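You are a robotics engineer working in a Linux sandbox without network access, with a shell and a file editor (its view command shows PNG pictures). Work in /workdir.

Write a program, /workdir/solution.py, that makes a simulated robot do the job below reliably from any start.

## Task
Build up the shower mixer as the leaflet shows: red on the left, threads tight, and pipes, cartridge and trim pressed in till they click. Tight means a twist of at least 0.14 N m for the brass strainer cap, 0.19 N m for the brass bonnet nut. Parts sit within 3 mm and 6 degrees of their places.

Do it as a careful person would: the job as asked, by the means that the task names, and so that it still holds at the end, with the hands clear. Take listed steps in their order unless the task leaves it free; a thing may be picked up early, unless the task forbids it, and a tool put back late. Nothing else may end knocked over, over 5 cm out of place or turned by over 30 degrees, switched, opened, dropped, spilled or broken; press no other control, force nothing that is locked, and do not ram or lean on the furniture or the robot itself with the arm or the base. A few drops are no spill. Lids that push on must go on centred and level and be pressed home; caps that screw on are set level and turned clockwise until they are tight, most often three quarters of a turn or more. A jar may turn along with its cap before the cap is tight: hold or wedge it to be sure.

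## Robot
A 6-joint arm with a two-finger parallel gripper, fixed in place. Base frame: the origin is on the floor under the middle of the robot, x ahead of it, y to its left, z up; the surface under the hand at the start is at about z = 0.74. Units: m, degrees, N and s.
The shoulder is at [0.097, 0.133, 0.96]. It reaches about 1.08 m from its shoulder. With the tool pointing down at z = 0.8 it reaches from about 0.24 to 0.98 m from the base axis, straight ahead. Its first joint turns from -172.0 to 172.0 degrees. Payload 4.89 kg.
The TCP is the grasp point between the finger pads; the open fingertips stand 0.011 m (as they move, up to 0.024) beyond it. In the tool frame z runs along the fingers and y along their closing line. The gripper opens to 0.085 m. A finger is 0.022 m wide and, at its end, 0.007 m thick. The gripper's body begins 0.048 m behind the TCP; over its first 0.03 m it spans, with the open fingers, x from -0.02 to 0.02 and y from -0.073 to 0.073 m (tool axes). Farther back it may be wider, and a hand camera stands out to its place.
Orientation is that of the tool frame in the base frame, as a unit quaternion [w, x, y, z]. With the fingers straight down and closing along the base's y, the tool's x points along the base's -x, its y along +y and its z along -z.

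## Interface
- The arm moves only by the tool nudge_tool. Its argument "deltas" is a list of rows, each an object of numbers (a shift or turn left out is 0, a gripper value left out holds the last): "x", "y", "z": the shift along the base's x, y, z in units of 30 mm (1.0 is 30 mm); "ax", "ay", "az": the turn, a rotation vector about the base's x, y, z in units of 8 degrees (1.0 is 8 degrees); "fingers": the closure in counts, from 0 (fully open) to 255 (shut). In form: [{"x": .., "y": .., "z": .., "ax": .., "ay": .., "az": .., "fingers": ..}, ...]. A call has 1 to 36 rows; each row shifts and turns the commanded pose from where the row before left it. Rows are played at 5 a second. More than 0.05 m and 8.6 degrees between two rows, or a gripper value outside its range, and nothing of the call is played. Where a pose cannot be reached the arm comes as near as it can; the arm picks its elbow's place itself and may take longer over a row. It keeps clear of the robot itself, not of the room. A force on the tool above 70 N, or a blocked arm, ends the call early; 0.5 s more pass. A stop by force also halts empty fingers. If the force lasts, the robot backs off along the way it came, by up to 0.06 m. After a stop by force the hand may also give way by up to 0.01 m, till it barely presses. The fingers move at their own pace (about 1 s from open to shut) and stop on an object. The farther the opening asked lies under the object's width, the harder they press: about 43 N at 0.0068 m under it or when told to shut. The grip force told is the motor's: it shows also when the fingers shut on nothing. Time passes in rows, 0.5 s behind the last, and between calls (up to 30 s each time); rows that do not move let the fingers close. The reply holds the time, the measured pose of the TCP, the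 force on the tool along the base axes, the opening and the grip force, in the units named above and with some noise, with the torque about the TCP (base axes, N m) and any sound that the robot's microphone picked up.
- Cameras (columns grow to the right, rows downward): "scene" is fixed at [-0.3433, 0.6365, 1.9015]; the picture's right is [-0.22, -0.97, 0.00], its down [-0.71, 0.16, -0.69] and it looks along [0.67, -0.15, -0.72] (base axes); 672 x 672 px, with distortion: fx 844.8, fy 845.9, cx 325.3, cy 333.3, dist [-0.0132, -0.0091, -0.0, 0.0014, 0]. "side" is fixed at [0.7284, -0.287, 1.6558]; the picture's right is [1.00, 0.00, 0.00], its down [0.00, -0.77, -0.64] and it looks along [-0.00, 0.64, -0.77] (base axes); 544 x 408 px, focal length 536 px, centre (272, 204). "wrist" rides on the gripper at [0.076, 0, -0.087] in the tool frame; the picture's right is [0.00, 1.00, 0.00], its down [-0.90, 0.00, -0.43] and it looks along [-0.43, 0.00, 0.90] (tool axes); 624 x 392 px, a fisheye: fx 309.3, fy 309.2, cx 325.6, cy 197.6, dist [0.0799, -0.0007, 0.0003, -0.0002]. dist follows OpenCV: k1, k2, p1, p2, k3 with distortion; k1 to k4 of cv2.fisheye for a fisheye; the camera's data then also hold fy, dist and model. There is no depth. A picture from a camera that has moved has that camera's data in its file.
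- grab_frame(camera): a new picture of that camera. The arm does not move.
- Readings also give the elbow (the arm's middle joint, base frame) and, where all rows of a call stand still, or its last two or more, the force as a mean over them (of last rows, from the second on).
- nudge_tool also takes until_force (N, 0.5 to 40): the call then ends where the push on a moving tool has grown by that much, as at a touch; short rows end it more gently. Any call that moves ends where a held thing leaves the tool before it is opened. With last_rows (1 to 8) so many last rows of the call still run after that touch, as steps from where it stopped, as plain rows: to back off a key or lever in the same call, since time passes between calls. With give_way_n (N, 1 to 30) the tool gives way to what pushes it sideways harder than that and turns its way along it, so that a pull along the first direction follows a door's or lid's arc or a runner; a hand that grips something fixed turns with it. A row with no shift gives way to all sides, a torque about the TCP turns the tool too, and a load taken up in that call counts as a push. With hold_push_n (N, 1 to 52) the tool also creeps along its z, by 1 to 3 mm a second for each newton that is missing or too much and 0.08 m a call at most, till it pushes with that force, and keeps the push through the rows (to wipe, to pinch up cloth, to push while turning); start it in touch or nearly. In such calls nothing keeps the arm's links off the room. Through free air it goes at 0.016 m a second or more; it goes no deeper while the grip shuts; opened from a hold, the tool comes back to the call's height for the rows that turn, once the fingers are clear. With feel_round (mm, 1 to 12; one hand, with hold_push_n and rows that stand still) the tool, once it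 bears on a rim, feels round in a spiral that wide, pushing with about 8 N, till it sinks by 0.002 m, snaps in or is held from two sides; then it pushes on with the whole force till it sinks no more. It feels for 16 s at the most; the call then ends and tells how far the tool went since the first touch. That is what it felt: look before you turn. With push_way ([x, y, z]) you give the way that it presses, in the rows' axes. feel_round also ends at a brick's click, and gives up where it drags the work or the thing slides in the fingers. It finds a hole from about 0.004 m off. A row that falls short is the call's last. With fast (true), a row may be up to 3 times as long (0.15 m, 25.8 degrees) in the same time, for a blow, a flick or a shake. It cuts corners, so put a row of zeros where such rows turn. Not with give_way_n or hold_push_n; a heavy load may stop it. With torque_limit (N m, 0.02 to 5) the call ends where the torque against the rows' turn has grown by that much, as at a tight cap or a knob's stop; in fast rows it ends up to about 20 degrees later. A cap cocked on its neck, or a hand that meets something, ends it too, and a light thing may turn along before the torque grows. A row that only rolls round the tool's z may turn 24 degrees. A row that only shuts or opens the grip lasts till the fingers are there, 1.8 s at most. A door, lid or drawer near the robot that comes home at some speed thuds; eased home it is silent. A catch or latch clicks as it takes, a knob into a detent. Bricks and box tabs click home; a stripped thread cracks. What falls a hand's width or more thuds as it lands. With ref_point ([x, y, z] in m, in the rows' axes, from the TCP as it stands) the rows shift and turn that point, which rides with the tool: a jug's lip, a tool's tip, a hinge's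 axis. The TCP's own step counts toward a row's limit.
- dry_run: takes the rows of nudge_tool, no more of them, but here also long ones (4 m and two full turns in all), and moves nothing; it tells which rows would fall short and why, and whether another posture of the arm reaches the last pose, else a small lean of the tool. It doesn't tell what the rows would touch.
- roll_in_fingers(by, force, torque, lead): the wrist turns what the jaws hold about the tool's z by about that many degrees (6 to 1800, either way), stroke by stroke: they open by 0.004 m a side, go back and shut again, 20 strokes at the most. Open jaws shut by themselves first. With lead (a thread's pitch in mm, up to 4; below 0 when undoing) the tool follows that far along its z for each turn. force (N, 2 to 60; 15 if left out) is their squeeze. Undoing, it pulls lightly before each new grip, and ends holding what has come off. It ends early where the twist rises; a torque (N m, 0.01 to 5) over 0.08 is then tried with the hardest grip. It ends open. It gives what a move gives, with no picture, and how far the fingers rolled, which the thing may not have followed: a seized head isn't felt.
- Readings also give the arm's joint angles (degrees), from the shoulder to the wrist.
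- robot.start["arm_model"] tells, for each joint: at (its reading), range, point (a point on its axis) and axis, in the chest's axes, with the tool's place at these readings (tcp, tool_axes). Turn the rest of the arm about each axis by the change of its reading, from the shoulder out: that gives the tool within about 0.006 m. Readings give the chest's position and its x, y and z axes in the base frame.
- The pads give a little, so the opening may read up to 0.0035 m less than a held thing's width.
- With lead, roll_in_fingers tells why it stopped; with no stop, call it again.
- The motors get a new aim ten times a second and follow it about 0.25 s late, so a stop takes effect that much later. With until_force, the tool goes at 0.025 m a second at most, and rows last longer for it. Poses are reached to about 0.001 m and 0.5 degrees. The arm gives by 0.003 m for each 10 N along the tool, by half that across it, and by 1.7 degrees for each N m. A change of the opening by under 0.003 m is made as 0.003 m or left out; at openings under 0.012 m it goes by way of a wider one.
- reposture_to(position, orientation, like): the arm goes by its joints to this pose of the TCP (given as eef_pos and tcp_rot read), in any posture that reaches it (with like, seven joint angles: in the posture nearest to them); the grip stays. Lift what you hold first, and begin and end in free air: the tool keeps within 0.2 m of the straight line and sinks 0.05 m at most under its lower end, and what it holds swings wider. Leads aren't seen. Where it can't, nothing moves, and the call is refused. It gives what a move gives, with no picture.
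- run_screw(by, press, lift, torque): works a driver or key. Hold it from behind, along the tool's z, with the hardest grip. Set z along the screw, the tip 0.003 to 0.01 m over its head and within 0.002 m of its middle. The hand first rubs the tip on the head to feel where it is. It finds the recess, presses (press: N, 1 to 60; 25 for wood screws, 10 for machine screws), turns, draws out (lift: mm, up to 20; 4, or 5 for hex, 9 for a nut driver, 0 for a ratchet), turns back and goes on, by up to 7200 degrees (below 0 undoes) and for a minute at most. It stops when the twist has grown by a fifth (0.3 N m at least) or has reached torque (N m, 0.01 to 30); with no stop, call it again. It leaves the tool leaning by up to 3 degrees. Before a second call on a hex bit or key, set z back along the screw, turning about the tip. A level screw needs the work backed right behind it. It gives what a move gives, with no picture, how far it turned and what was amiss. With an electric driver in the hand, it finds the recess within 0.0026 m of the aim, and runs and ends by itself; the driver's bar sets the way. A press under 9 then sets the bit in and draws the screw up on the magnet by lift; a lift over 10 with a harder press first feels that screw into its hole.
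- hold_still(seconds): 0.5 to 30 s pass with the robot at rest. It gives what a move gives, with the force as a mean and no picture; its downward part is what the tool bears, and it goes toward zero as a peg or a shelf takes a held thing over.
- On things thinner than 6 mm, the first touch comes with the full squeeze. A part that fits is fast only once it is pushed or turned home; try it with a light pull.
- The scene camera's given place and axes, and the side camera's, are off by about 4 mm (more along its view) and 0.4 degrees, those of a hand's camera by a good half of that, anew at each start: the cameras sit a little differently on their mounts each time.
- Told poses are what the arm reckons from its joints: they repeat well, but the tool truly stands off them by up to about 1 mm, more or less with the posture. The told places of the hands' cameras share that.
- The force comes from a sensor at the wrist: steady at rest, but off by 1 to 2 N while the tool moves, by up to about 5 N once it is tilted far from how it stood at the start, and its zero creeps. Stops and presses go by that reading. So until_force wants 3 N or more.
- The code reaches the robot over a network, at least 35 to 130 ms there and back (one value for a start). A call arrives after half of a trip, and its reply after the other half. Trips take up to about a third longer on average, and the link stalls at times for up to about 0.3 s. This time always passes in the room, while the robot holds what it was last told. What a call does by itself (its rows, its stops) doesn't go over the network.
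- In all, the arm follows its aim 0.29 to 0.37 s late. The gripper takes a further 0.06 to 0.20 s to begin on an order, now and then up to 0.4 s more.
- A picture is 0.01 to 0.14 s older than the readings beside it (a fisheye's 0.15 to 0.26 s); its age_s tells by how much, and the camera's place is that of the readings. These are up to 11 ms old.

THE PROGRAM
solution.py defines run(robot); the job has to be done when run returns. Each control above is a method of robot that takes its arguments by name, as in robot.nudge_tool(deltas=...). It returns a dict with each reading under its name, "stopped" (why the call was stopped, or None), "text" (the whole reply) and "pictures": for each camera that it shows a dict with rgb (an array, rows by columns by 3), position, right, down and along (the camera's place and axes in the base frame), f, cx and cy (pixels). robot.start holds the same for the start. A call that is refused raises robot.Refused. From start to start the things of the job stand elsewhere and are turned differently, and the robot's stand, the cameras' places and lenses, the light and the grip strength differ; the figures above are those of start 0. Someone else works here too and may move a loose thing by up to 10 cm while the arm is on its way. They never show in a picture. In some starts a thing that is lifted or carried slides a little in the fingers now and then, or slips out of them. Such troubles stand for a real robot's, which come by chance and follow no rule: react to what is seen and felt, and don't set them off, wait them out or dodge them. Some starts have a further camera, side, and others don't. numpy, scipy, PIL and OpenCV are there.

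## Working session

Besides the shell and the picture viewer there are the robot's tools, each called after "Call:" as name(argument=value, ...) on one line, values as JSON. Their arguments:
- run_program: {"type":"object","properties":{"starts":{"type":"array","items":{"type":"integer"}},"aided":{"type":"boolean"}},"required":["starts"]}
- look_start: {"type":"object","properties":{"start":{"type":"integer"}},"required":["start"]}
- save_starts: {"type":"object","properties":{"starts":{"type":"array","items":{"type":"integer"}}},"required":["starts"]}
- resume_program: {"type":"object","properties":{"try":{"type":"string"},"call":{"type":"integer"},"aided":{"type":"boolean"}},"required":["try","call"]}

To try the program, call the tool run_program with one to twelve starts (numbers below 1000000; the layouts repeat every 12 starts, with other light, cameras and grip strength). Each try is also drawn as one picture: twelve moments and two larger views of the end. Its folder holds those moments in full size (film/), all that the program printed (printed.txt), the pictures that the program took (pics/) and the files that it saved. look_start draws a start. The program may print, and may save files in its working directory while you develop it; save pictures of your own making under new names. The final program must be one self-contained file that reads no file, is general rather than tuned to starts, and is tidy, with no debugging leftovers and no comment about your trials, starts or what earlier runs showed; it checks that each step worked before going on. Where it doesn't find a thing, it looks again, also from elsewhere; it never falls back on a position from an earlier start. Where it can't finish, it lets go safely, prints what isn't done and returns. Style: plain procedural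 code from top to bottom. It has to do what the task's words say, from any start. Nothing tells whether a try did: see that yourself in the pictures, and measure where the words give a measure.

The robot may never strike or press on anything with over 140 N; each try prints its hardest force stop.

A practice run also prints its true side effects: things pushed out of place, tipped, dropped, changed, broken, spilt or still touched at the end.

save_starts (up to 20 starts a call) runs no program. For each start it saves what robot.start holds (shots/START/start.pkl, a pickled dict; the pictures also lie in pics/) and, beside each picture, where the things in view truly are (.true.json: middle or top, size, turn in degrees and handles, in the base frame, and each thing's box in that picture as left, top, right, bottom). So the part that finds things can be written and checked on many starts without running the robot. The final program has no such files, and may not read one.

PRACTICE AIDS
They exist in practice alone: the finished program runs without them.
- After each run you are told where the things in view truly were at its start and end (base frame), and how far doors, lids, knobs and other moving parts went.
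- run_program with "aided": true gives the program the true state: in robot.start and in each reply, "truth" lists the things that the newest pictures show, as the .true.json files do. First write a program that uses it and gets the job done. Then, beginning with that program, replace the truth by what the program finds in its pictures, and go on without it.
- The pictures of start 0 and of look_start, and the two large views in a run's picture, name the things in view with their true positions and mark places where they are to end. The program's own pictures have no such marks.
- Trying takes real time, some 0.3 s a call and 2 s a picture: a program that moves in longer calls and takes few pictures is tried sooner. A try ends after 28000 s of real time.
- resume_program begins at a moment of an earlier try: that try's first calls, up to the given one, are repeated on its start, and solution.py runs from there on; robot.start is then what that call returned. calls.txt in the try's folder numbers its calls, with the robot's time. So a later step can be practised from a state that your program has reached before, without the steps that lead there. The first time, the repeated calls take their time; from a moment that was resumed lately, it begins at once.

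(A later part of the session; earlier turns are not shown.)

```bash
cd /workdir/dev; cat a_geo.py b_parts.py d_arm.py
```

```text
import functools
import itertools
import math

import cv2
import numpy as np
from scipy.spatial import ConvexHull
from scipy.spatial.transform import Rotation

MM = 0.001
TABLE = 0.74
UP = np.array([0.0, 0.0, 1.0])
ACROSS = np.array([0.0, 1.0, 0.0])


def unit(v):
    v = np.asarray(v, float)
    return v / np.linalg.norm(v, axis=-1, keepdims=True)


def wrap(angle, period=360.0):
    return (angle + period / 2) % period - period / 2


def heading(angle):
    a = math.radians(angle)
    return np.array([math.cos(a), math.sin(a), 0.0])


def bearing(v):
    return math.degrees(math.atan2(v[1], v[0]))


def turn(axis, angle):
    return Rotation.from_rotvec(unit(axis) * math.radians(angle)).as_matrix()


def rotvec(rot):
    return np.degrees(Rotation.from_matrix(rot).as_rotvec())


def at_height(p, z):
    return np.array([p[0], p[1], z])


def pose(place=(0, 0, 0), axes=None):
    """The 4 x 4 matrix of a place and of axes (as columns)."""
    m = np.eye(4)
    m[:3, 3] = place
    if axes is not None:
        m[:3, :3] = axes
    return m


def upright(place, yaw):
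    return pose(place, turn(UP, yaw))


def apply(m, points):
    return np.asarray(points, float) @ m[:3, :3].T + m[:3, 3]


def shifted(m, shift):
    return pose(m[:3, 3] + shift, m[:3, :3])


def changed(m, change):
    """A pose shifted by change[:3] and turned about its own origin by the rotation vector change[3:]."""
    return pose(m[:3, 3] + change[:3], Rotation.from_rotvec(change[3:], degrees=True).as_matrix() @ m[:3, :3])


def frame(x, z):
    """Axes with the given z, and with x as near to the given one as can be."""
    z = unit(z)
    x = unit(x - z * (x @ z))
    return np.column_stack([x, np.cross(z, x), z])


def camera_axes(pic):
    u, _, vt = np.linalg.svd(np.array([pic["right"], pic["down"], pic["along"]], float))
    return u @ vt


def project(pic, points):
    """Pixels of points given in the base frame."""
    p = (np.asarray(points, float) - pic["position"]) @ camera_axes(pic).T
    k = pic.get("dist")
    if pic.get("model") == "fisheye":
        r = np.maximum(np.hypot(p[..., 0], p[..., 1]), 1e-9)
        t = np.arctan2(r, p[..., 2])
        t2 = t * t
        s = t * (1 + t2 * (k[0] + t2 * (k[1] + t2 * (k[2] + t2 * k[3])))) / r
        s = np.where(t < 1.5, s, 10 / r)
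        x, y = p[..., 0] * s, p[..., 1] * s
    else:
        z = np.maximum(p[..., 2], 1e-3)
        x, y = np.clip(p[..., 0] / z, -1.2, 1.2), np.clip(p[..., 1] / z, -1.2, 1.2)
        if k is not None:
            r2 = x * x + y * y
            s = 1 + r2 * (k[0] + r2 * (k[1] + r2 * k[4]))
            x, y = (x * s + 2 * k[2] * x * y + k[3] * (r2 + 2 * x * x),
                    y * s + k[2] * (r2 + 2 * y * y) + 2 * k[3] * x * y)
    return np.stack([pic["cx"] + pic["f"] * x, pic["cy"] + pic.get("fy", pic["f"]) * y], -1)


def rays(pic, pixels):
    """Directions in the base frame along which pixels look."""
    px = np.asarray(pixels, float)
    lens = np.array([[pic["f"], 0, pic["cx"]], [0, pic.get("fy", pic["f"]), pic["cy"]], [0, 0, 1.0]])
    k = np.asarray(pic.get("dist", np.zeros(5)), float)
    undo = cv2.fisheye.undistortPoints if pic.get("model") == "fisheye" else cv2.undistortPoints
    xy = undo(px.reshape(-1, 1, 2).copy(), lens, k).reshape(px.shape)
    return unit(np.concatenate([xy, np.ones(px.shape[:-1] + (1,))], -1)) @ camera_axes(pic)


def on_level(pic, pixels, z):
    d = rays(pic, pixels)
    return pic["position"] + d * ((z - pic["position"][2]) / d[..., 2:])


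# Shapes: convex solids, each a set of points, measured in millimetres from the middle of the part's foot.
# The body's x points to its cold side and its y to the back.

def disc(radius, z, x=0, y=0, n=48):
    a = np.arange(n) * 2 * math.pi / n
    return np.column_stack([x + radius * np.cos(a), y + radius * np.sin(a), np.full(n, z)]) * MM


def drum(*profile, x=0, y=0, n=48):
    return np.vstack([disc(radius, z, x, y, n) for radius, z in profile])


def box(xs, ys, zs):
    return np.array([(x, y, z) for x in xs for y in ys for z in zs]) * MM


def tube(radius, half_length, yaw):
    return drum((radius, -half_length), (radius, half_length), n=12) @ frame(UP, heading(yaw)).T + INLET_HEIGHT * UP


INLET_HEIGHT = 0.0563
BLOCK = box((-110, 110), (-70, 70), (0, 38.4))
LABELS = [("red", box((-79, -57), (-57, -35), [38.4])), ("blue", box((57, 79), (-57, -35), [38.4]))]
POSTS = [drum((4, 46), (4, 107.1), x=x, y=y, n=24) for x in (-34, 34) for y in (-44, 44)]
CASTING = [tube(13.5, 128, 0), tube(14, 68, 90), box((-42, 42), (-52, 52), (38, 43)),
           drum((23, 40), (23, 88), (18.5, 105), n=12)] + [drum((14, 40), (14, 82), x=x, n=12) for x in (-66, 66)]
LEAFLET = [box((-210, 210), (14.1 * k, 193), (0, 26.5 * (k + 1))) for k in range(10)]

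# The room that each part takes up.
PIPE = drum((7.5, 0), (7.5, 90))
BULK = {
    "strainer": [drum((7.5, 0), (7.5, 40))],
    "cap": [drum((17.4, 0), (17.4, 23.5), (15, 26), n=6) @ turn(UP, 30)],
    "red pipe": [PIPE],
    "blue pipe": [PIPE],
    "cartridge": [drum((12, 0), (13.4, 1.5), (13.4, 50)), drum((8.5, 50), (8.5, 87)), drum((4.7, 87), (4.7, 106))],
    "nut": [drum((21.7, 0), (21.7, 16.5), (20.2, 18))],
    "ring": [drum((15, 0), (15, 12))],
    "sleeve": [drum((25, 0), (25, 60))],
    "plate": [drum((28, 0), (28, 20)), drum((85, 0), (85, 2), (28, 7))],
    "lever": [drum((21, 0), (21, 26), (17.5, 30)), box((21, 85), (-5.5, 5.5), (17, 24))],
    "button": [drum((13, 7), (13, 14.5), (11.5, 16)), drum((7.5, 0), (7.5, 7))],
}

# What the cameras see of each thing as it usually rests: solids with their tints.
LOOKS = {
    "body": [("brass", box((-126, 126), (-14, 14), [56]))] + LABELS,
    "ports": [("dark", disc(13.6, 105)), ("dark", disc(7.6, 82.1, -66)), ("dark", disc(7.6, 82.1, 66))] + LABELS,
    "leaflet": [("grey", box((-210, 210), (0, 12), [8]))],
    "strainer": [("white", drum((7.5, 30), (7.5, 40)))],
    "cap": [("brass", BULK["cap"][0])],
    "red pipe": [("red", PIPE)],
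    "blue pipe": [("blue", PIPE)],
    "cartridge": list(zip(("white", "grey", "brass"), BULK["cartridge"])),
    "nut": [("brass", BULK["nut"][0])],
    "ring": [("red", BULK["ring"][0])],
    "sleeve": [("grey", disc(25, 60)), ("dark", disc(22.5, 60))],
    "plate": [("grey", disc(85, 2)), ("red", disc(11, 5, -57)), ("blue", disc(11, 5, 57))],
    "lever": [("grey", drum((21, 25), (17.5, 30))), ("grey", box((21, 85), (-5.5, 5.5), (19, 23)))],
    "button": [("grey", BULK["button"][0])],
}
FALLEN_LOOKS = {
    "strainer": [("grey", BULK["strainer"][0])] + LOOKS["strainer"],
    "sleeve": [("chrome", drum((22.5, 0), (22.5, 60)))],
    "lever": [("chrome", solid) for solid in BULK["lever"]],
    "button": [("grey", solid) for solid in BULK["button"]],
}
# Edges within a part's outline that tell its two ends apart.
RIMS = {"strainer": [disc(7.5, 30)], "cap": [disc(12, 0)], "nut": [disc(10, 18), disc(18.5, 0)],
        "lever": [disc(8, 30), disc(17.5, 30), disc(5, 0), disc(21, 0)], "button": [disc(7.5, 0)]}
HOLES = {"nut": 10, "ring": 8.5, "sleeve": 22.5, "plate": 28, "lever": 8}
LUG = ("blue", box((13, 17.5), (-2.4, 2.4), (45, 50)))
END_FOR_END = pose((0, 0, 0.09), turn((1, 0, 0), 180))

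# The tilts at which each part can rest, the usual one first, and the score that a clear sight of it gets on the map.
TILTS = {"strainer": (0, 90, 180), "cap": (0, 90, 180), "red pipe": (90,), "blue pipe": (90,), "cartridge": (90, 0),
         "nut": (0, 90, 180), "ring": (0, 90), "sleeve": (0, 90), "plate": (0,), "lever": (0, 90, -90, 180),
         "button": (0, 45, 90, 180)}
PAR = {"strainer": 0.78, "cap": 0.68, "red pipe": 0.82, "blue pipe": 0.82, "cartridge": 0.62, "nut": 0.68, "ring": 0.68,
       "sleeve": 0.3, "plate": 0.6, "lever": 0.5, "button": 0.82}
FALLEN_PAR = {"cartridge": 0.4, "sleeve": 0.52, "lever": 0.6}


def tilt_of(where):
    return math.degrees(math.acos(np.clip(where[2, 2], -1, 1)))


def looks_of(name, where):
    return FALLEN_LOOKS[name] if name in FALLEN_LOOKS and tilt_of(where) > 25 else LOOKS[name]


def par_of(name, where):
    return FALLEN_PAR.get(name, PAR[name]) if abs(tilt_of(where) - TILTS[name][0]) > 25 else PAR[name]


def centre_of(name):
    """The point half way up a part's axis."""
    return np.vstack(BULK[name])[:, 2].max() / 2 * UP


def resting(name, axes):
    """The pose in which a part with these axes rests on the level z = 0, with its centre over the origin."""
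    return pose(at_height(-axes @ centre_of(name), -np.min(np.vstack(BULK[name]) @ axes[2])), axes)


def stances(name, tilt):
    """The poses in which a part can rest at this tilt, turned every way."""
    axes = turn(ACROSS, tilt)
    if name == "lever":
        axes = turn(ACROSS, 10 * (abs(tilt) == 90)) @ turn((1, 0, 0), tilt)
    if tilt % 180:
        period = 180 if name in ("red pipe", "blue pipe", "ring", "sleeve") else 360
    else:
        period = {"cap": 60, "plate": 360, "lever": 360}.get(name, 1)
    return [resting(name, turn(UP, yaw) @ axes) for yaw in range(0, period, 6)]


def cloud(solids, step=0.006):
    """Points that fill the solids."""
    points = list(solids)
    for solid in solids:
        ticks = [np.linspace(low, high, 2 + int((high - low) / step)) for low, high in zip(solid.min(0), solid.max(0))]
        grid = np.stack(np.meshgrid(*ticks), -1).reshape(-1, 3)
        faces = ConvexHull(solid).equations
        points.append(grid[np.max(grid @ faces[:, :3].T + faces[:, 3], 1) < 1e-6])
    return np.vstack(points)


# The arm. ARM holds its measures, its last reply, the tool's pose as read and as commanded, and the part in the hand.

ARM = {"held": None, "clicks": 0}
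FULL_OPEN = 0.0853
GIVE = 0.0004
ROLL_LIMIT = 166


class Setback(Exception):
    """A step went otherwise than planned."""


def note(reply):
    w, x, y, z = reply["tcp_rot"]
    ARM.update(reply=reply, tool=pose(reply["eef_pos"], Rotation.from_quat([x, y, z, w]).as_matrix()))
    ARM["clicks"] += any(word in row for row in reply["text"].split("\n") if "heard" in row for word in ("snap", "click"))
    part = ARM["held"]
    if part and (reply["opening"] < part["width"] - 0.006 or "left the tool" in (reply["stopped"] or "")):
        ARM.update(held=None, slipped=True, aim=ARM["tool"])
        raise Setback(f"the {part['name']} slipped out of the fingers")
    return reply


def connect(robot):
    """Takes the arm's measures from its model and notes where it stands."""
    model = robot.start["arm_model"]
    base, _, shoulder, elbow, wrist, hand, flange = np.array(model["point"], float)
    across = np.array(model["axis"][1])
    ARM.update(robot=robot, mount=NOMINAL_MOUNT, base=base + robot.start["chest position"],
               offset=(hand - base) @ across, link=abs((flange - hand) @ model["axis"][5]),
               stem=(model["tcp"] - hand) @ model["axis"][6], upper=np.linalg.norm(np.cross(elbow - shoulder, across)),
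               fore=np.linalg.norm(np.cross(wrist - elbow, across)))
    note(robot.start)
    ARM["aim"] = ARM["tool"]


def wrist_of(place, z):
    """For a TCP and a tool axis: the wrist's three centres, and the tool's x when the last joint reads zero."""
    hand = place - ARM["stem"] * z
    out = hand - ARM["base"]
    across = heading(bearing(out) + math.degrees(math.acos(min(ARM["offset"] / math.hypot(*out[:2]), 1))))
    link = unit(np.cross(z, across))
    knee = hand - ARM["link"] * link
    return [hand, knee, knee - ARM["offset"] * across], -link


def spare_reach(tool):
    """How far the arm is from full stretch, and from folding against its own body."""
    hand, _, wrist = np.subtract(wrist_of(tool[:3, 3], tool[:3, 2])[0], ARM["base"])
    nearest = np.interp(bearing(hand), (40, 55, 95, 135), (0.28, 0.39, 0.41, 0.53))
    return min(ARM["upper"] + ARM["fore"] - 0.008 - np.linalg.norm(wrist), math.hypot(*hand[:2]) - nearest)


def easier(place):
    """The level direction in which the reach gets easier."""
    out = place - ARM["base"]
    return heading(bearing(out)) * (1 if math.hypot(*out[:2]) < 0.6 else -1)


def roll_of(tool):
    zero = wrist_of(tool[:3, 3], tool[:3, 2])[1]
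    return math.degrees(math.atan2(np.cross(zero, tool[:3, 0]) @ tool[:3, 2], zero @ tool[:3, 0]))


def rolled(place, z, roll):
    z = unit(z)
    return pose(place, frame(turn(z, roll) @ wrist_of(place, z)[1], z))


def within_reach(tool):
    way = easier(tool[:3, 3])
    for _ in range(100):
        if spare_reach(tool) >= 0:
            break
        tool = shifted(tool, 0.003 * way)
    return tool


def arm_points(tool):
    """Points on the underside of the wrist and the forearm."""
    centres = wrist_of(tool[:3, 3], tool[:3, 2])[0]
    back = ARM["base"] - centres[2]
    span = np.linalg.norm(back)
    rise = math.acos(min((ARM["fore"] ** 2 + span ** 2 - ARM["upper"] ** 2) / (2 * ARM["fore"] * span), 1))
    centres.append(centres[2] + ARM["fore"] * turn(np.cross(back, UP), math.degrees(rise)) @ unit(back))
    spine = np.vstack([np.linspace(a, b, n) for a, b, n in zip(centres, centres[1:], (4, 4, 10))])
    return (spine[:, None] + np.vstack([disc(45, -30, n=8), [0, 0, -0.055]])).reshape(-1, 3)


def tip(opening):
    """How far the fingertips stand beyond the TCP."""
    return np.interp(opening, [0.018, 0.031, 0.045, 0.0585, 0.072, 0.0853], [24.3, 23.7, 21.9, 19.5, 16, 11.1]) * MM


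def finger_solids(opening):
    half, end = opening / 2 / MM, tip(opening) / MM
    pad = box((-11, 11), (half, half + 7.5), (end - 38, end))
    knuckle = np.vstack([box((-14, 14), (half + 1, half + 13), [end - 33]),
                         box((-19.5, 19.5), (half - 2, half + 27), [end - 48]),
                         box((-19.5, 19.5), (8, 40 + 0.8 * half), [-78])])
    return [solid * (1, side, 1) for solid in (pad, knuckle) for side in (1, -1)]


@functools.lru_cache(maxsize=None)
def hand_points(opening):
    housing = [drum((38, -78), (44, -130), n=12), box((-58, 100), (-25, 25), (-78, -125))]
    return np.vstack([cloud(finger_solids(opening), 0.005), cloud(housing, 0.009)])


def apart(a, b):
    return np.linalg.norm(a[:3, 3] - b[:3, 3]), np.linalg.norm(rotvec(b[:3, :3] @ a[:3, :3].T))


def line(start, goal, step=0.045, turn_step=8.0):
    """The poses of a straight move."""
    change = np.r_[goal[:3, 3] - start[:3, 3], rotvec(goal[:3, :3] @ start[:3, :3].T)]
    distance, angle = apart(start, goal)
    n = max(1, math.ceil(distance / step), math.ceil(angle / turn_step))
    return [changed(start, change * k / n) for k in range(1, n + 1)]


def follow(path, opening=None, **options):
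    """Plays the poses as rows. Tells whether they ran to their end."""
    for first in range(0, len(path), 36):
        rows = []
        for goal in path[first:first + 36]:
            shift, spin = goal[:3, 3] - ARM["aim"][:3, 3], rotvec(goal[:3, :3] @ ARM["aim"][:3, :3].T)
            rows.append(dict(zip(("x", "y", "z", "ax", "ay", "az"), np.r_[shift / 0.03, spin / 8].round(5).tolist())))
            if opening is not None:
                rows[-1]["fingers"] = float(np.clip(255 * (1 - opening / FULL_OPEN), 0, 255))
            ARM["aim"] = goal
        reply = note(ARM["robot"].nudge_tool(deltas=rows, **options))
        if reply["stopped"] or "out of reach" in reply["text"]:
            ARM["aim"] = ARM["tool"]
            return False
    return True


def move(goal, step=0.045, **options):
    return follow(line(ARM["aim"], goal, step) + [goal], **options)


def advance(shift, step=0.015, **options):
    return move(shifted(ARM["aim"], shift), step, **options)


def spin(angle, step=23, **options):
    """Rolls the tool about its own axis; pointing down, a positive angle is clockwise."""
    count = max(math.ceil(abs(angle) / step), 1)
    return follow([ARM["aim"] @ upright((0, 0, 0), angle * (k + 1) / count) for k in range(count)], **options)


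def settle(goal, within=0.0004, tries=7, way=-UP):
    """Goes to a pose and corrects what the joints leave over; they only answer to steps of about a millimetre."""
    if max(np.divide(apart(ARM["aim"], goal), (0.0001, 0.05))) > 1:
        move(goal, 0.01)
    for k in range(tries):
        distance, angle = apart(ARM["tool"], goal)
        if distance > 0.01 or angle > 5:
            raise Setback("the hand did not get to its place")
        if distance < within * (1 + 0.1 * k) and angle < 0.45:
            break
        miss = np.r_[goal[:3, 3] - ARM["tool"][:3, 3], rotvec(goal[:3, :3] @ ARM["tool"][:3, :3].T)]
        ARM["aim"] = changed(goal, -miss * (1 if distance > 0.001 or angle > 0.45 else 0.6))
        follow([shifted(goal, -0.002 * way), goal, goal])


def set_fingers(opening):
    follow([ARM["aim"]] * 2, opening=opening)


def force():
    """The mean force on the tool at rest."""
    return np.array(note(ARM["robot"].hold_still(seconds=0.5))["mean force"])


def ease(way, tare):
    """Backs off until the tool barely pushes."""
    for _ in range(4):
        push = (tare - force()) @ way
        ARM["aim"] = ARM["tool"]
        if push < 3:
            break
        advance(-way * push * GIVE)


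def take_picture():
    """A picture from the hand's camera, without the pixels that the fingers cover."""
    pic = prepared(ARM["robot"].grab_frame(camera="wrist")["pictures"]["wrist"])
    pic["tool"] = pose(ARM["tool"][:3, 3], camera_axes(pic).T @ LENS_AXES.T)
    fingers = [apply(pic["tool"], solid) for solid in finger_solids(ARM["reply"]["opening"])]
    return without(mounted(pic, ARM["mount"]), fingers)
```

```bash
cd /workdir/dev; cat e_world.py
```

```text
# The table. WORLD holds the poses of the body and the leaflet, and the loose and the fitted parts with theirs.
# A loose part is "sure" once it is known which way up it rests.

WORLD = {"body": None, "leaflet": None, "plate's rest": [], "loose": [], "fitted": [], "steps": [],
         "false finds": [], "failed holds": [], "in doubt": True}
CELL, MAP_CORNER, MAP_SHAPE = 0.001, np.array([-0.5, -1.2]), (2400, 1900)


def solids_of(parts):
    return [apply(part["pose"], solid) for part in parts for solid in BULK[part["name"]]]


def middle_of(part):
    return apply(part["pose"], centre_of(part["name"]))


def bottom_of(part):
    return np.vstack(solids_of([part]))[:, 2].min()


def gap(a, b):
    """The level distance of two points."""
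    return math.hypot(*(a - b)[:2])


def is_standing(part):
    return tilt_of(part["pose"]) < 25


def drop_from_list(part):
    WORLD["loose"] = [other for other in WORLD["loose"] if other is not part]


def mixer_solids():
    return [apply(WORLD["body"], solid) for solid in CASTING + POSTS + [s for _, s in LABELS]] + solids_of(WORLD["fitted"])


def obstacles(*leaving_out):
    leaflet = [] if WORLD["leaflet"] is None else [apply(WORLD["leaflet"], solid) for solid in LEAFLET]
    loose = [part for part in WORLD["loose"] if not any(part is other for other in leaving_out)]
    return [apply(WORLD["body"], BLOCK)] + mixer_solids() + leaflet + solids_of(loose)


def cells(points):
    return np.clip((points[..., :2] - MAP_CORNER) / CELL, 0, np.subtract(MAP_SHAPE[::-1], 1)).round().astype(np.int32)


def relief(solids, margin):
    """Two maps: how high and how low these solids reach, each grown by the margin."""
    maps = np.full((2, *MAP_SHAPE), TABLE - MM, np.float32)
    for layer, sign in zip(maps, (1, -1)):
        for solid in sorted(solids, key=lambda points: np.max(sign * points[:, 2])):
            corners, level = cv2.convexHull(cells(solid)), sign * (np.max(sign * solid[:, 2]) + margin)
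            cv2.fillConvexPoly(layer, corners, level)
            cv2.polylines(layer, [corners], True, level, max(2 * round(margin / CELL), 1))
    return maps


def sunk(points, heights):
    """How far the deepest of the points lies under the top of things; less than zero where all are above."""
    at = cells(points)
    return np.max(heights[0, at[..., 1], at[..., 0]] - points[..., 2])


def struck(points, heights):
    """The share of the points that lie in something. Those under an overhang are free."""
    at, z = cells(points), points[..., 2]
    top, underside = heights[:, at[..., 1], at[..., 0]]
    return np.mean((z < top) & (z > underside) | (z < TABLE - MM))


def load_points(opening):
    """The hand and what it holds, in the tool's frame."""
    part, hand = ARM["held"], hand_points(round(opening, 3))
    return np.vstack([hand, apply(part["grip"], cloud(BULK[part["name"]]))]) if part else hand


def travel(goal, opening=None):
    """Goes to the goal just over everything in the way; lower and slower with a part in the hand."""
    start, (margin, stride) = ARM["aim"], (0.014, 0.024) if ARM["held"] else (0.025, 0.048)
    points = np.vstack([load_points(ARM["reply"]["opening"]), load_points(opening or ARM["reply"]["opening"])])
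    ends, (distance, angle) = [np.r_[m[:3, 3], m[:3, 2], roll_of(m)] for m in (start, goal)], apart(start, goal)
    count = 2 + int(max(abs(ends[1][6] - ends[0][6]) / 7.5, distance / (0.8 * stride), angle / 7))
    marks = [within_reach(rolled(v[:3], v[3:6], v[6])) for v in np.linspace(*ends, count)]
    floor = np.maximum(relief(obstacles(), margin), TABLE + 0.8 * margin)
    needs = np.array([m[2, 3] + max(sunk(np.vstack([apply(m, points), arm_points(m)]), floor), 0) for m in marks])
    steps = np.arange(count)
    levels = np.max(needs - 0.022 * np.maximum(abs(steps[:, None] - steps) - 1, 0), 1)
    marks = [start] + [within_reach(pose(at_height(m[:3, 3], z), m[:3, :3])) for m, z in zip(marks, levels)] + [goal]
    path = [m for a, b in zip(marks, marks[1:]) for m in line(a, b, stride, 8.4)]
    if not follow(path + [goal] * 2, opening=opening):
        raise Setback("the arm was stopped on its way")


def view_pose(target, height, roll, slant=14):
    """A tool pose from which the camera, this high over the target, sees it at this slant."""
    z, sight = -UP, turn(ACROSS, -slant)[:, 2]
    for _ in range(40):
        tool = rolled(target, z, roll)
        along = tool[:3, :3] @ sight
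        tool = shifted(tool, along * height / along[2] - tool[:3, :3] @ NOMINAL_MOUNT[:3, 3])
        if spare_reach(tool) > 0.01 or z[2] > -0.75:
            break
        z = unit(z - 0.03 * easier(target))
    return tool


def look_from(tool):
    """Takes a picture from this pose, or from over it where something is in the way."""
    points = np.vstack([apply(tool, hand_points(FULL_OPEN)), arm_points(tool)])
    travel(within_reach(shifted(tool, UP * max(sunk(points, relief(obstacles(), 0.025)), 0))), FULL_OPEN)
    return take_picture()


def turned_about_up(yaws):
    return [upright((0, 0, 0), yaw) for yaw in yaws]


def measure_body(guess):
    """Looks into the body from four sides, which tells its pose and how the camera sits on the hand."""
    WORLD["body"] = guess
    pics = [look_from(pose(guess[:3, 3] + 0.16 * UP, frame(guess[:3, :3] @ heading(side), -UP)))
            for side in (150, -130, -50, 30)]
    body = match(new_plan(pics, guess, 0.14, 0.11), "ports", turned_about_up(range(-8, 9)))[0][1]
    looks = LOOKS["ports"] + [("dark", post) for post in POSTS]
    found = fit_outline(pics, looks, body, (5, 5, 0, 0, 0, 3), (8, 5, 3, 2, 1.5), mount=NOMINAL_MOUNT)
    if found["quality"] > 0.35:
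        WORLD["body"], ARM["mount"] = found["pose"], found["mount"]
    return found["quality"] > 0.35


def find_body():
    pics = [prepared(pic) for camera, pic in ARM["robot"].start["pictures"].items() if camera == "scene"]
    for attempt in range(3):
        plan = new_plan(pics, pose((0.5, 0, TABLE)), 0.55, 0.8, 0.004)
        if measure_body(match(plan, "body", turned_about_up(range(0, 360, 4)))[0][1]):
            return True
        pics = [look_from(view_pose(at_height(0.65 * heading(side), TABLE), 0.5, 30 * attempt))
                for side in (-30, 0, 30, 60, 90)]
    return False


def marks_of(part):
    return looks_of(part["name"], part["pose"]) + [LUG] * part.get("lug known", False)


def edges_of(name):
    return LOOKS[name] if name == "plate" else [(None, solid) for solid in BULK[name] + RIMS.get(name, [])]


def refine(part, pics, reaches=(5, 3, 2, 1.5)):
    """Fits a resting part's outline to the pictures. Tells which share of the outline was seen."""
    name, tilt = part["name"], tilt_of(part["pose"])
    has_yaw = name in ("cap", "plate", "lever") or 25 < tilt < 155 or part.get("lug known", False)
    slack = (3, 3, *((4, 4, 4) if name == "plate" else (0.5 * (tilt > 25), 0, 0)), 4 * has_yaw)
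    if name in ("sleeve", "lever") and not is_standing(part):
        found = fit_outline(pics, edges_of(name), part["pose"], slack, reaches, BULK[name])
    else:
        found = fit_outline(pics, marks_of(part), part["pose"], slack, reaches)
        if found["quality"] > 0.25 and name == "lever":
            found = fit_outline(pics, edges_of(name), found["pose"], (2, 2, 0, 0, 0, 3), (4, 3, 2), BULK[name])
    if found["quality"] > 0.25:
        part["pose"] = found["pose"]
    return found["quality"]


def way_of(name):
    return next(step["way"] for step in WORLD["steps"] if step["name"] == name)


def set_pose(part, where):
    """A pipe's ends look alike: it is taken to lie the way round in which it is fitted, till it fails to click."""
    reverse = "pipe" in part["name"] and where[:3, 2] @ way_of(part["name"]) < 0
    part["pose"] = where @ END_FOR_END if reverse else where


def is_still_there(part, plan):
    name = part["name"]
    stance = resting(name, plan["origin"][:3, :3].T @ part["pose"][:3, :3])
    return any(score > 0.5 * par_of(name, stance) and gap(apply(where, centre_of(name)), middle_of(part)) < 0.008
               for score, where in match(plan, name, [stance], 6))


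def identify(pics, wanted, least):
    """Finds the wanted parts: the best matches first, and no doubtful one where another thing is."""
    pics, first = [without(pic, mixer_solids()) for pic in pics], WORLD["leaflet"] is None
    plans = [new_plan(pics, WORLD["body"], 0.62, 0.38)]
    WORLD["loose"], wanted = [part for part in WORLD["loose"] if is_still_there(part, plans[0])], list(wanted)
    if first:
        behind = new_plan(pics, WORLD["body"] @ pose((0, 0.25, 0)), 0.4, 0.15)
        WORLD["leaflet"] = match(behind, "leaflet", turned_about_up(range(-20, 21, 2)))[0][1]
    else:
        known = solids_of(WORLD["loose"]) + [apply(WORLD["leaflet"], solid) for solid in LEAFLET]
        pics = [without(pic, known) for pic in pics]
        plans = [new_plan(pics, WORLD["body"], 0.62, 0.38),
                 new_plan(pics, shifted(WORLD["body"], BLOCK[-1, 2] * UP), *BLOCK[-1, :2])]
    for part in WORLD["loose"]:
        wanted.remove(part["name"])
    found = []
    for name, plan in itertools.product(sorted(set(wanted)), plans):
        options = [stance for tilt in TILTS[name][:1 if first else None] for stance in stances(name, tilt)]
        for score, where in match(plan, name, options, 8):
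            part = {"name": name, "pose": where, "sure": first}
            doubts = sum(other == name and gap(place, middle_of(part)) < 0.02 for other, place in WORLD["false finds"])
            found.append((score / par_of(name, where) - 0.3 * doubts, part))
    for rating, part in sorted(found, key=lambda entry: -entry[0]):
        name, middle = part["name"], middle_of(part)
        if name not in wanted or rating < least or any(gap(middle, middle_of(other)) < 0.012 for other in WORLD["loose"]):
            continue
        if rating < 0.85 and sunk(at_height(middle, bottom_of(part) + 0.01), relief(obstacles(), 0.004)) > 0:
            continue
        showing = [pic for pic in pics if sample(pic["clear"], project(pic, [[middle]]))[0, 0] > 0.5]
        refine(part, sorted(showing, key=lambda pic: np.linalg.norm(pic["position"] - middle))[:4] or pics)
        set_pose(part, part["pose"])
        wanted.remove(name)
        WORLD["loose"].append(part)
    return wanted


def survey():
    """Looks the table over for the parts not yet fitted, and again from elsewhere as long as one is missing."""
    wanted = [step["name"] for step in WORLD["steps"][len(WORLD["fitted"]):]]
    for roll, least in ((0, 0.5), (60, 0.45), (-60, 0.4)):
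        pics = [look_from(view_pose(apply(WORLD["body"], (x, y, 0)), 0.38, roll))
                for k, y in enumerate((-0.22, 0, 0.2)) for x in (-0.42, -0.14, 0.14, 0.42)[::(-1) ** k]]
        if not identify(pics, wanted, least):
            break
    WORLD["in doubt"] = False
    plates = [part["pose"][:3, 3] for part in WORLD["loose"] if part["name"] == "plate"]
    WORLD["plate's rest"] = WORLD["plate's rest"] or plates


def merit(found):
    return found["hits"] - 0.35 * found["points"]


def best_rest(name, pics, spot):
    """Tries a part in every stance round a spot. Tells the fit whose edges are best borne out by the pictures."""
    plan, fits = new_plan(pics, pose(spot), 0.1, 0.1), []
    for tilt in TILTS[name]:
        options, size = stances(name, tilt), 2 if name == "cap" and tilt != 90 else 4
        for k in range(0, len(options), size):
            guess = match(plan, name, options[k:k + size], within=0.03)[0][1]
            fits.append(fit_outline(pics, edges_of(name), guess, (4, 4, 0, 0, 0, 10), (9, 6, 4, 2), BULK[name]))
    fits.sort(key=merit)
    leaning = [fit_outline(pics, edges_of(name), found["pose"], (4, 4, 4, 10, 10, 10), (9, 6, 4, 2), BULK[name])
               for found in fits[-4:]]
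    return max(fits[-1], *leaning, key=lambda found: merit(found) + 0.15 * found["points"] * (found is fits[-1]))


def find_lug(part, pics):
    """Finds where the standing cartridge's blue lug points, and looks at it once more from that side."""
    options = [part["pose"] @ stance for stance in turned_about_up(range(0, 360, 3))]
    lugs = np.array([apply(where, LUG[1] * 0.5 + LUG[1].mean(0) * 0.5) for where in options])
    scores = sum(sample(pic["tints"]["blue"], project(pic, lugs)).mean(1) for pic in pics)
    if scores.max() < 0.2:
        raise Setback("the cartridge's lug was not seen")
    part.update({"pose": options[scores.argmax()], "lug known": True})
    roll = roll_of(pose(part["pose"][:3, 3], frame(part["pose"][:3, 0], -UP)))
    facing = rolled(part["pose"][:3, 3] + 0.15 * UP, -UP, np.clip(roll, -ROLL_LIMIT, ROLL_LIMIT))
    refine(part, pics + [look_from(facing)])


def examine(part):
    """Looks at a part closely from four sides, to make sure that it is there and to tell how it rests."""
    name, middle, rolls = part["name"], middle_of(part), (-135, -45, 45, 135)
    rolls = sorted(rolls, key=lambda roll: roll * -np.sign(roll_of(ARM["aim"]) or 1))
    pics = [without(look_from(view_pose(middle, 0.17, roll, 30)), mixer_solids()) for roll in rolls]
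    on_block = np.all(abs(apply(np.linalg.inv(WORLD["body"]), middle)[:2]) < BLOCK[-1, :2])
    found = best_rest(name, pics, at_height(middle, TABLE + on_block * BLOCK[-1, 2]))
    if found["quality"] < 0.4:
        drop_from_list(part)
        WORLD["false finds"].append((name, middle))
        WORLD["in doubt"] = True
        return
    part["lug known"] = False
    set_pose(part, found["pose"])
    if name == "cartridge" and is_standing(part):
        find_lug(part, pics)
    part["sure"] = True
```

```bash
cd /workdir/dev; cat f_handle.py
```

```text
# Taking parts and putting them down. A hold is the tool's pose in the part's frame; a grip is its inverse.

# The width of each part where it is taken, and how high on a standing part the fingertips come.
WIDTHS = {"strainer": 15, "cap": 35, "red pipe": 15, "blue pipe": 15, "cartridge": 17, "nut": 44, "ring": 30,
          "sleeve": 50, "plate": 56, "lever": 42, "button": 26}
FINGERTIPS = {"strainer": 31, "cap": 12, "cartridge": 60, "nut": 4, "ring": 2, "sleeve": 42, "plate": 10, "lever": 12,
              "button": 8}
# Where along its axis a part is taken when it lies, the best place first, and when it stands on its head.
ALONG = {"strainer": (36, 28), "cap": (18,), "red pipe": (40, 30, 50, 20, 70), "blue pipe": (40, 30, 50, 20, 70),
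         "cartridge": (69,), "nut": (15, 9), "ring": (14, 6), "sleeve": (50, 30), "lever": (-3,), "button": (14,)}
ALONG_ON_HEAD = {"strainer": 8, "cap": 8, "nut": 4, "lever": 3, "button": 3}
TORQUES = {"cap": 0.21, "nut": 0.28}
PLAY = 0.011
STAND_OFF = pose((0, 0, -0.06))
PITCHES = (0, 14, -14, 27, -27, 40, -40, 50, -50)
MARGINS = (0.002, 0.004, 0.008, 0.014)


def pinch(name, point, floor, side, pitch=0):
    """The tool's pose with the pads' ends round a point, but not under the floor, and with the camera on this side."""
    axes, end = frame(heading(side), -UP) @ turn(ACROSS, pitch), tip(WIDTHS[name] * MM)
    place = point - (end - 0.006) * axes[:, 2]
    return pose(at_height(place, max(place[2], floor - end * axes[2, 2] + 0.011 * abs(axes[2, 0]))), axes)


def holds(part):
    """All the ways to take a part, each with a cost and with whether the part can be fitted so."""
    name, where, found = part["name"], part["pose"], []
    for pitch in PITCHES:
        if is_standing(part):
            for side in range(-180, 180, 15):
                off = abs(wrap(side, 180))
                if name == "lever" and off > 45:
                    continue
                in_sight = {"lever": off <= 30, "plate": off <= 45, "cartridge": abs(side) <= 60}.get(name, True)
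                cost = {"lever": off / 15 + 4 * (abs(side) > 90), "plate": off / 15, "cartridge": abs(side) / 10}.get(name, 0)
                hold = pinch(name, np.zeros(3), FINGERTIPS[name] * MM, side, pitch)
                found.append((cost + abs(pitch) / 8, hold, in_sight and not pitch))
                if not pitch:
                    found += [(cost + 2.5, hold @ pose((aside, 0, 0)), in_sight and name not in TORQUES) for aside in (-0.005, 0.005)]
            continue
        if tilt_of(where) < 155:
            places, sides = ALONG[name], (bearing(where[:3, 2]), bearing(-where[:3, 2]))
        else:
            places = [ALONG_ON_HEAD.get(name, 8)]
            sides = bearing(where[:3, 1]) + np.arange(0, 360, {"lever": 180, "cap": 30}.get(name, 15))
        for (k, along), side in itertools.product(enumerate(places), sides):
            tool = pinch(name, apply(where, along * MM * UP), bottom_of(part) + 0.002, side, pitch)
            found.append((2 * k + abs(pitch) / 8, np.linalg.inv(where) @ tool, "pipe" in name and along <= 50 and not pitch))
    return found


def crowding(tool, opening, maps):
    """How tight it is for the hand to come in to this pose: 0 with room to spare, infinite where it cannot."""
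    back = tool @ STAND_OFF
    spare = min(spare_reach(tool), spare_reach(back))
    if spare < 0 or max(abs(roll_of(tool)), abs(roll_of(back))) > ROLL_LIMIT or not is_from_above(tool):
        return math.inf
    hand = apply(tool, hand_points(round(opening, 3)))
    if struck(hand, maps[0]) or sunk(np.vstack([arm_points(tool), arm_points(back)]), maps[-1]) > 0:
        return math.inf
    swept = np.vstack([hand - k * 0.02 * tool[:3, 2] for k in range(4)])
    touched = sum(struck(swept, heights) > 0 for heights in maps)
    return (0, 2, 5, 12, math.inf)[touched] + 3 * (spare < 0.02)


def open_holds(part, solids=None):
    """The holds that the hand can get to, the best first."""
    maps = [relief(solids or obstacles(part), margin) for margin in MARGINS]
    found = []
    for cost, hold, ready in holds(part):
        tool = part["pose"] @ hold
        cost += crowding(tool, WIDTHS[part["name"]] * MM + PLAY, maps) + abs(roll_of(tool)) / 100
        cost += 6 * sum(max(np.divide(apart(tool, failed), (0.015, 25))) < 1 for failed in WORLD["failed holds"])
        if cost < math.inf:
            found.append((cost, hold, ready))
    return sorted(found, key=lambda entry: entry[0])


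def close_on(part):
    """Shuts the fingers on a part, which brings it to the middle between them."""
    width = WIDTHS[part["name"]] * MM
    set_fingers(0)
    if not width - 0.005 < ARM["reply"]["opening"] < width + 0.003:
        raise Setback(f"the fingers did not get hold of the {part['name']}")
    grip = np.linalg.inv(ARM["tool"]) @ part["pose"]
    grip[1, 3] = 0
    ARM["held"] = dict(part, grip=grip, width=width)


def release():
    opening, ARM["held"] = ARM["held"]["width"] + PLAY, None
    set_fingers(opening)
    ARM["aim"] = ARM["tool"]


def draw_back(distance=0.06):
    move(within_reach(ARM["aim"] @ pose((0, 0, -distance))), 0.015)


def pick_up(part, hold):
    name = part["name"]
    WORLD["in doubt"], part["sure"] = True, False
    travel(part["pose"] @ hold @ STAND_OFF, WIDTHS[name] * MM + PLAY)
    if refine(part, [without(take_picture(), mixer_solids())], (6, 4, 3, 2, 1.5)) < 0.25:
        raise Setback(f"the {name} is no longer where it was")
    goal = part["pose"] @ hold
    WORLD["failed holds"].append(goal)
    settle(goal @ STAND_OFF, 0.001, 2)
    if not move(goal, 0.005, until_force=7) and apart(ARM["tool"], goal)[0] > 0.003:
        raise Setback(f"the fingers met something on their way to the {name}")
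    settle(goal, 0.0006, 3)
    close_on(part)
    WORLD["failed holds"].pop()
    drop_from_list(part)
    lift_clear()


def lift_clear():
    """Lifts the part a little, and draws it out from under whatever overhangs it."""
    points, heights = apply(ARM["aim"], load_points(ARM["reply"]["opening"])), relief(obstacles(), 0.004)
    shifts = [reach * heading(side) for reach in np.arange(0, 0.05, 0.004) for side in range(0, 360, 20)]
    shift = next((s for s in shifts if sunk(points + s + 0.008 * UP, heights) < 0), shifts[0])
    lifted = shifted(ARM["aim"], 0.008 * UP)
    if not follow(line(ARM["aim"], lifted, 0.004) + line(lifted, within_reach(shifted(lifted, shift)), 0.004), until_force=15):
        raise Setback(f"the {ARM['held']['name']} is caught")


def free_spots(part):
    """Places within easy reach that leave room round the part, also when the mixer is finished; the nearest first."""
    radius = np.linalg.norm(np.vstack(BULK[part["name"]]) - centre_of(part["name"]), axis=1).max()
    for room in (0.06, 0.03):
        heights = relief(obstacles(part) + solids_of(WORLD["steps"]), radius + room)
        grid = itertools.product(np.arange(-0.44, 0.45, 0.02), np.arange(-0.28, 0.15, 0.02), [0])
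        spots = [spot for spot in apply(WORLD["body"], list(grid))
                 if sunk(spot, heights) < 0 and 0.46 < gap(spot, ARM["base"]) < 0.82
                 and all(gap(spot, rest) > radius + room + 0.11 for rest in WORLD["plate's rest"])]
        if spots:
            break
    return sorted(spots, key=lambda spot: gap(spot, part["pose"][:3, 3]))[:60:10]


def stance_in_hand(name, hold, tilt):
    """How a part that is held so rests at this tilt, with the fingers level and the hand above it."""
    square = turn(UP, 90 - bearing(hold[:3, 1]))
    return resting(name, min((turn(ACROSS, angle) @ square for angle in (tilt, -tilt)), key=lambda m: m[2] @ hold[:3, 2]))


def is_from_above(tool):
    return tool[2, 2] < -0.55


def landing(part, hold, stance, spots, maps):
    """The best pose in which to put a part down in this stance, or None. A lying part must be easy to stand up."""
    name, now, opening = part["name"], part["pose"] @ hold, WIDTHS[part["name"]] * MM + PLAY
    onward = [] if "pipe" in name or not 45 < tilt_of(stance) < 135 else [
        other for _, other, _ in holds({"name": name, "pose": stance})
        if is_from_above(stance_in_hand(name, other, 30 * (name == "lever")) @ other)][:4]
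    for spot in spots if is_from_above(stance @ hold) else []:
        found = []
        for yaw in range(0, 360, 20):
            where = upright(spot, yaw) @ stance
            tool, outward = where @ hold, heading(bearing(spot - ARM["base"]))
            cost = abs(roll_of(tool) - roll_of(now)) / 40 - 3 * tool[:3, 2] @ outward + crowding(tool, opening, maps)
            if "pipe" in name:
                cost -= 30 * where[:3, 2] @ way_of(name)
            elif onward and cost < math.inf:
                cost += 2 * min(crowding(where @ other, opening, maps) for other in onward)
            found.append((cost, where))
        cost, where = min(found, key=lambda entry: entry[0])
        if cost < math.inf:
            return where
    return None


def plan_landing(part, choices):
    """One of these holds and a pose to put the part down in: as near upright as can be, and a pipe lying.

    A lever from its side is let go at a slant, from which it tips onto its foot.
    """
    name, spots, maps = part["name"], free_spots(part), [relief(obstacles(part), margin) for margin in MARGINS]
    for tilt in (90,) if "pipe" in name else (0, 30, 90, 180) if name == "lever" else (0, 90, 180):
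        for hold in choices:
            where = landing(part, hold, stance_in_hand(name, hold, tilt), spots, maps)
            if where is not None:
                return hold, where
    raise Setback(f"there is no place to put the {name} down")


def put_down(where, sure):
    part = ARM["held"]
    goal = where @ np.linalg.inv(part["grip"])
    travel(shifted(goal, 0.02 * UP))
    settle(shifted(goal, 0.02 * UP), 0.001, 2)
    tare = force()
    advance(-0.026 * UP, 0.002, until_force=4)
    ease(-UP, tare)
    shift = at_height(ARM["tool"][:3, 3] - goal[:3, 3], 0)
    release()
    WORLD["loose"].append({"name": part["name"], "pose": shifted(where, shift), "sure": sure})
    draw_back(0.07)


def rake(part):
    """Drags a part that the fingers cannot get round into the open, with their tips pressed on it."""
    points = apply(part["pose"], cloud(BULK[part["name"]]))
    maps = [relief(obstacles(part), margin) for margin in MARGINS]
    drags = sorted((0.05 * heading(side) for side in range(0, 360, 20)), key=lambda drag: sum(
        struck(points + share * drag, heights) for share in (0.2, 0.4, 0.7, 1) for heights in maps))
    ridge = points[points[:, 2] > points[:, 2].max() - 0.002]
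    WORLD["in doubt"], part["sure"] = True, False
    for drag in drags[:7]:
        found, foremost = [], ridge[np.argmax(ridge @ drag)]
        spots = [ridge.mean(0) - 0.08 * drag, ridge.mean(0) + 0.1 * drag, 0.8 * foremost + 0.2 * ridge.mean(0)]
        for side, pitch, (k, spot) in itertools.product(range(0, 360, 15), PITCHES, enumerate(spots)):
            axes = frame(heading(side), -UP) @ turn(ACROSS, pitch)
            tool = pose(spot - axes @ (-0.011 * np.sign(pitch), 0, tip(0)), axes)
            cost = abs(pitch) / 2 + 3 * k + abs(roll_of(tool)) / 100 - 3 * abs(axes[:, 0] @ unit(drag))
            found.append((cost + crowding(tool, 0, maps) + crowding(shifted(tool, drag), 0, maps), tool))
        cost, tool = min(found, key=lambda entry: entry[0])
        if cost < math.inf:
            travel(tool @ STAND_OFF, 0)
            settle(tool @ STAND_OFF, 0.001, 2)
            move(shifted(tool, 0.004 * UP), 0.005, until_force=6)
            if not advance(-0.01 * UP, 0.002, until_force=6):
                advance(drag, 0.003, until_force=20)
            return draw_back()
    raise Setback(f"the hand cannot get at the {part['name']}")


def put_aside(part):
    """Moves a part to where it is easy to take. Where the hand cannot get at it, a neighbour in the way goes first."""
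    choices = open_holds(part)
    if not choices:
        near = [other for other in WORLD["loose"] if gap(middle_of(other), middle_of(part)) < 0.16]
        for other in sorted(near, key=lambda other: gap(middle_of(other), middle_of(part)))[1:]:
            if open_holds(part, obstacles(part, other)) and open_holds(other):
                return put_aside(other)
        return rake(part)
    hold, where = plan_landing(part, [hold for _, hold, _ in choices])
    pick_up(part, hold)
    put_down(where, is_standing(part) and part["name"] != "cartridge" or "pipe" in part["name"])
    WORLD["in doubt"] = False
```

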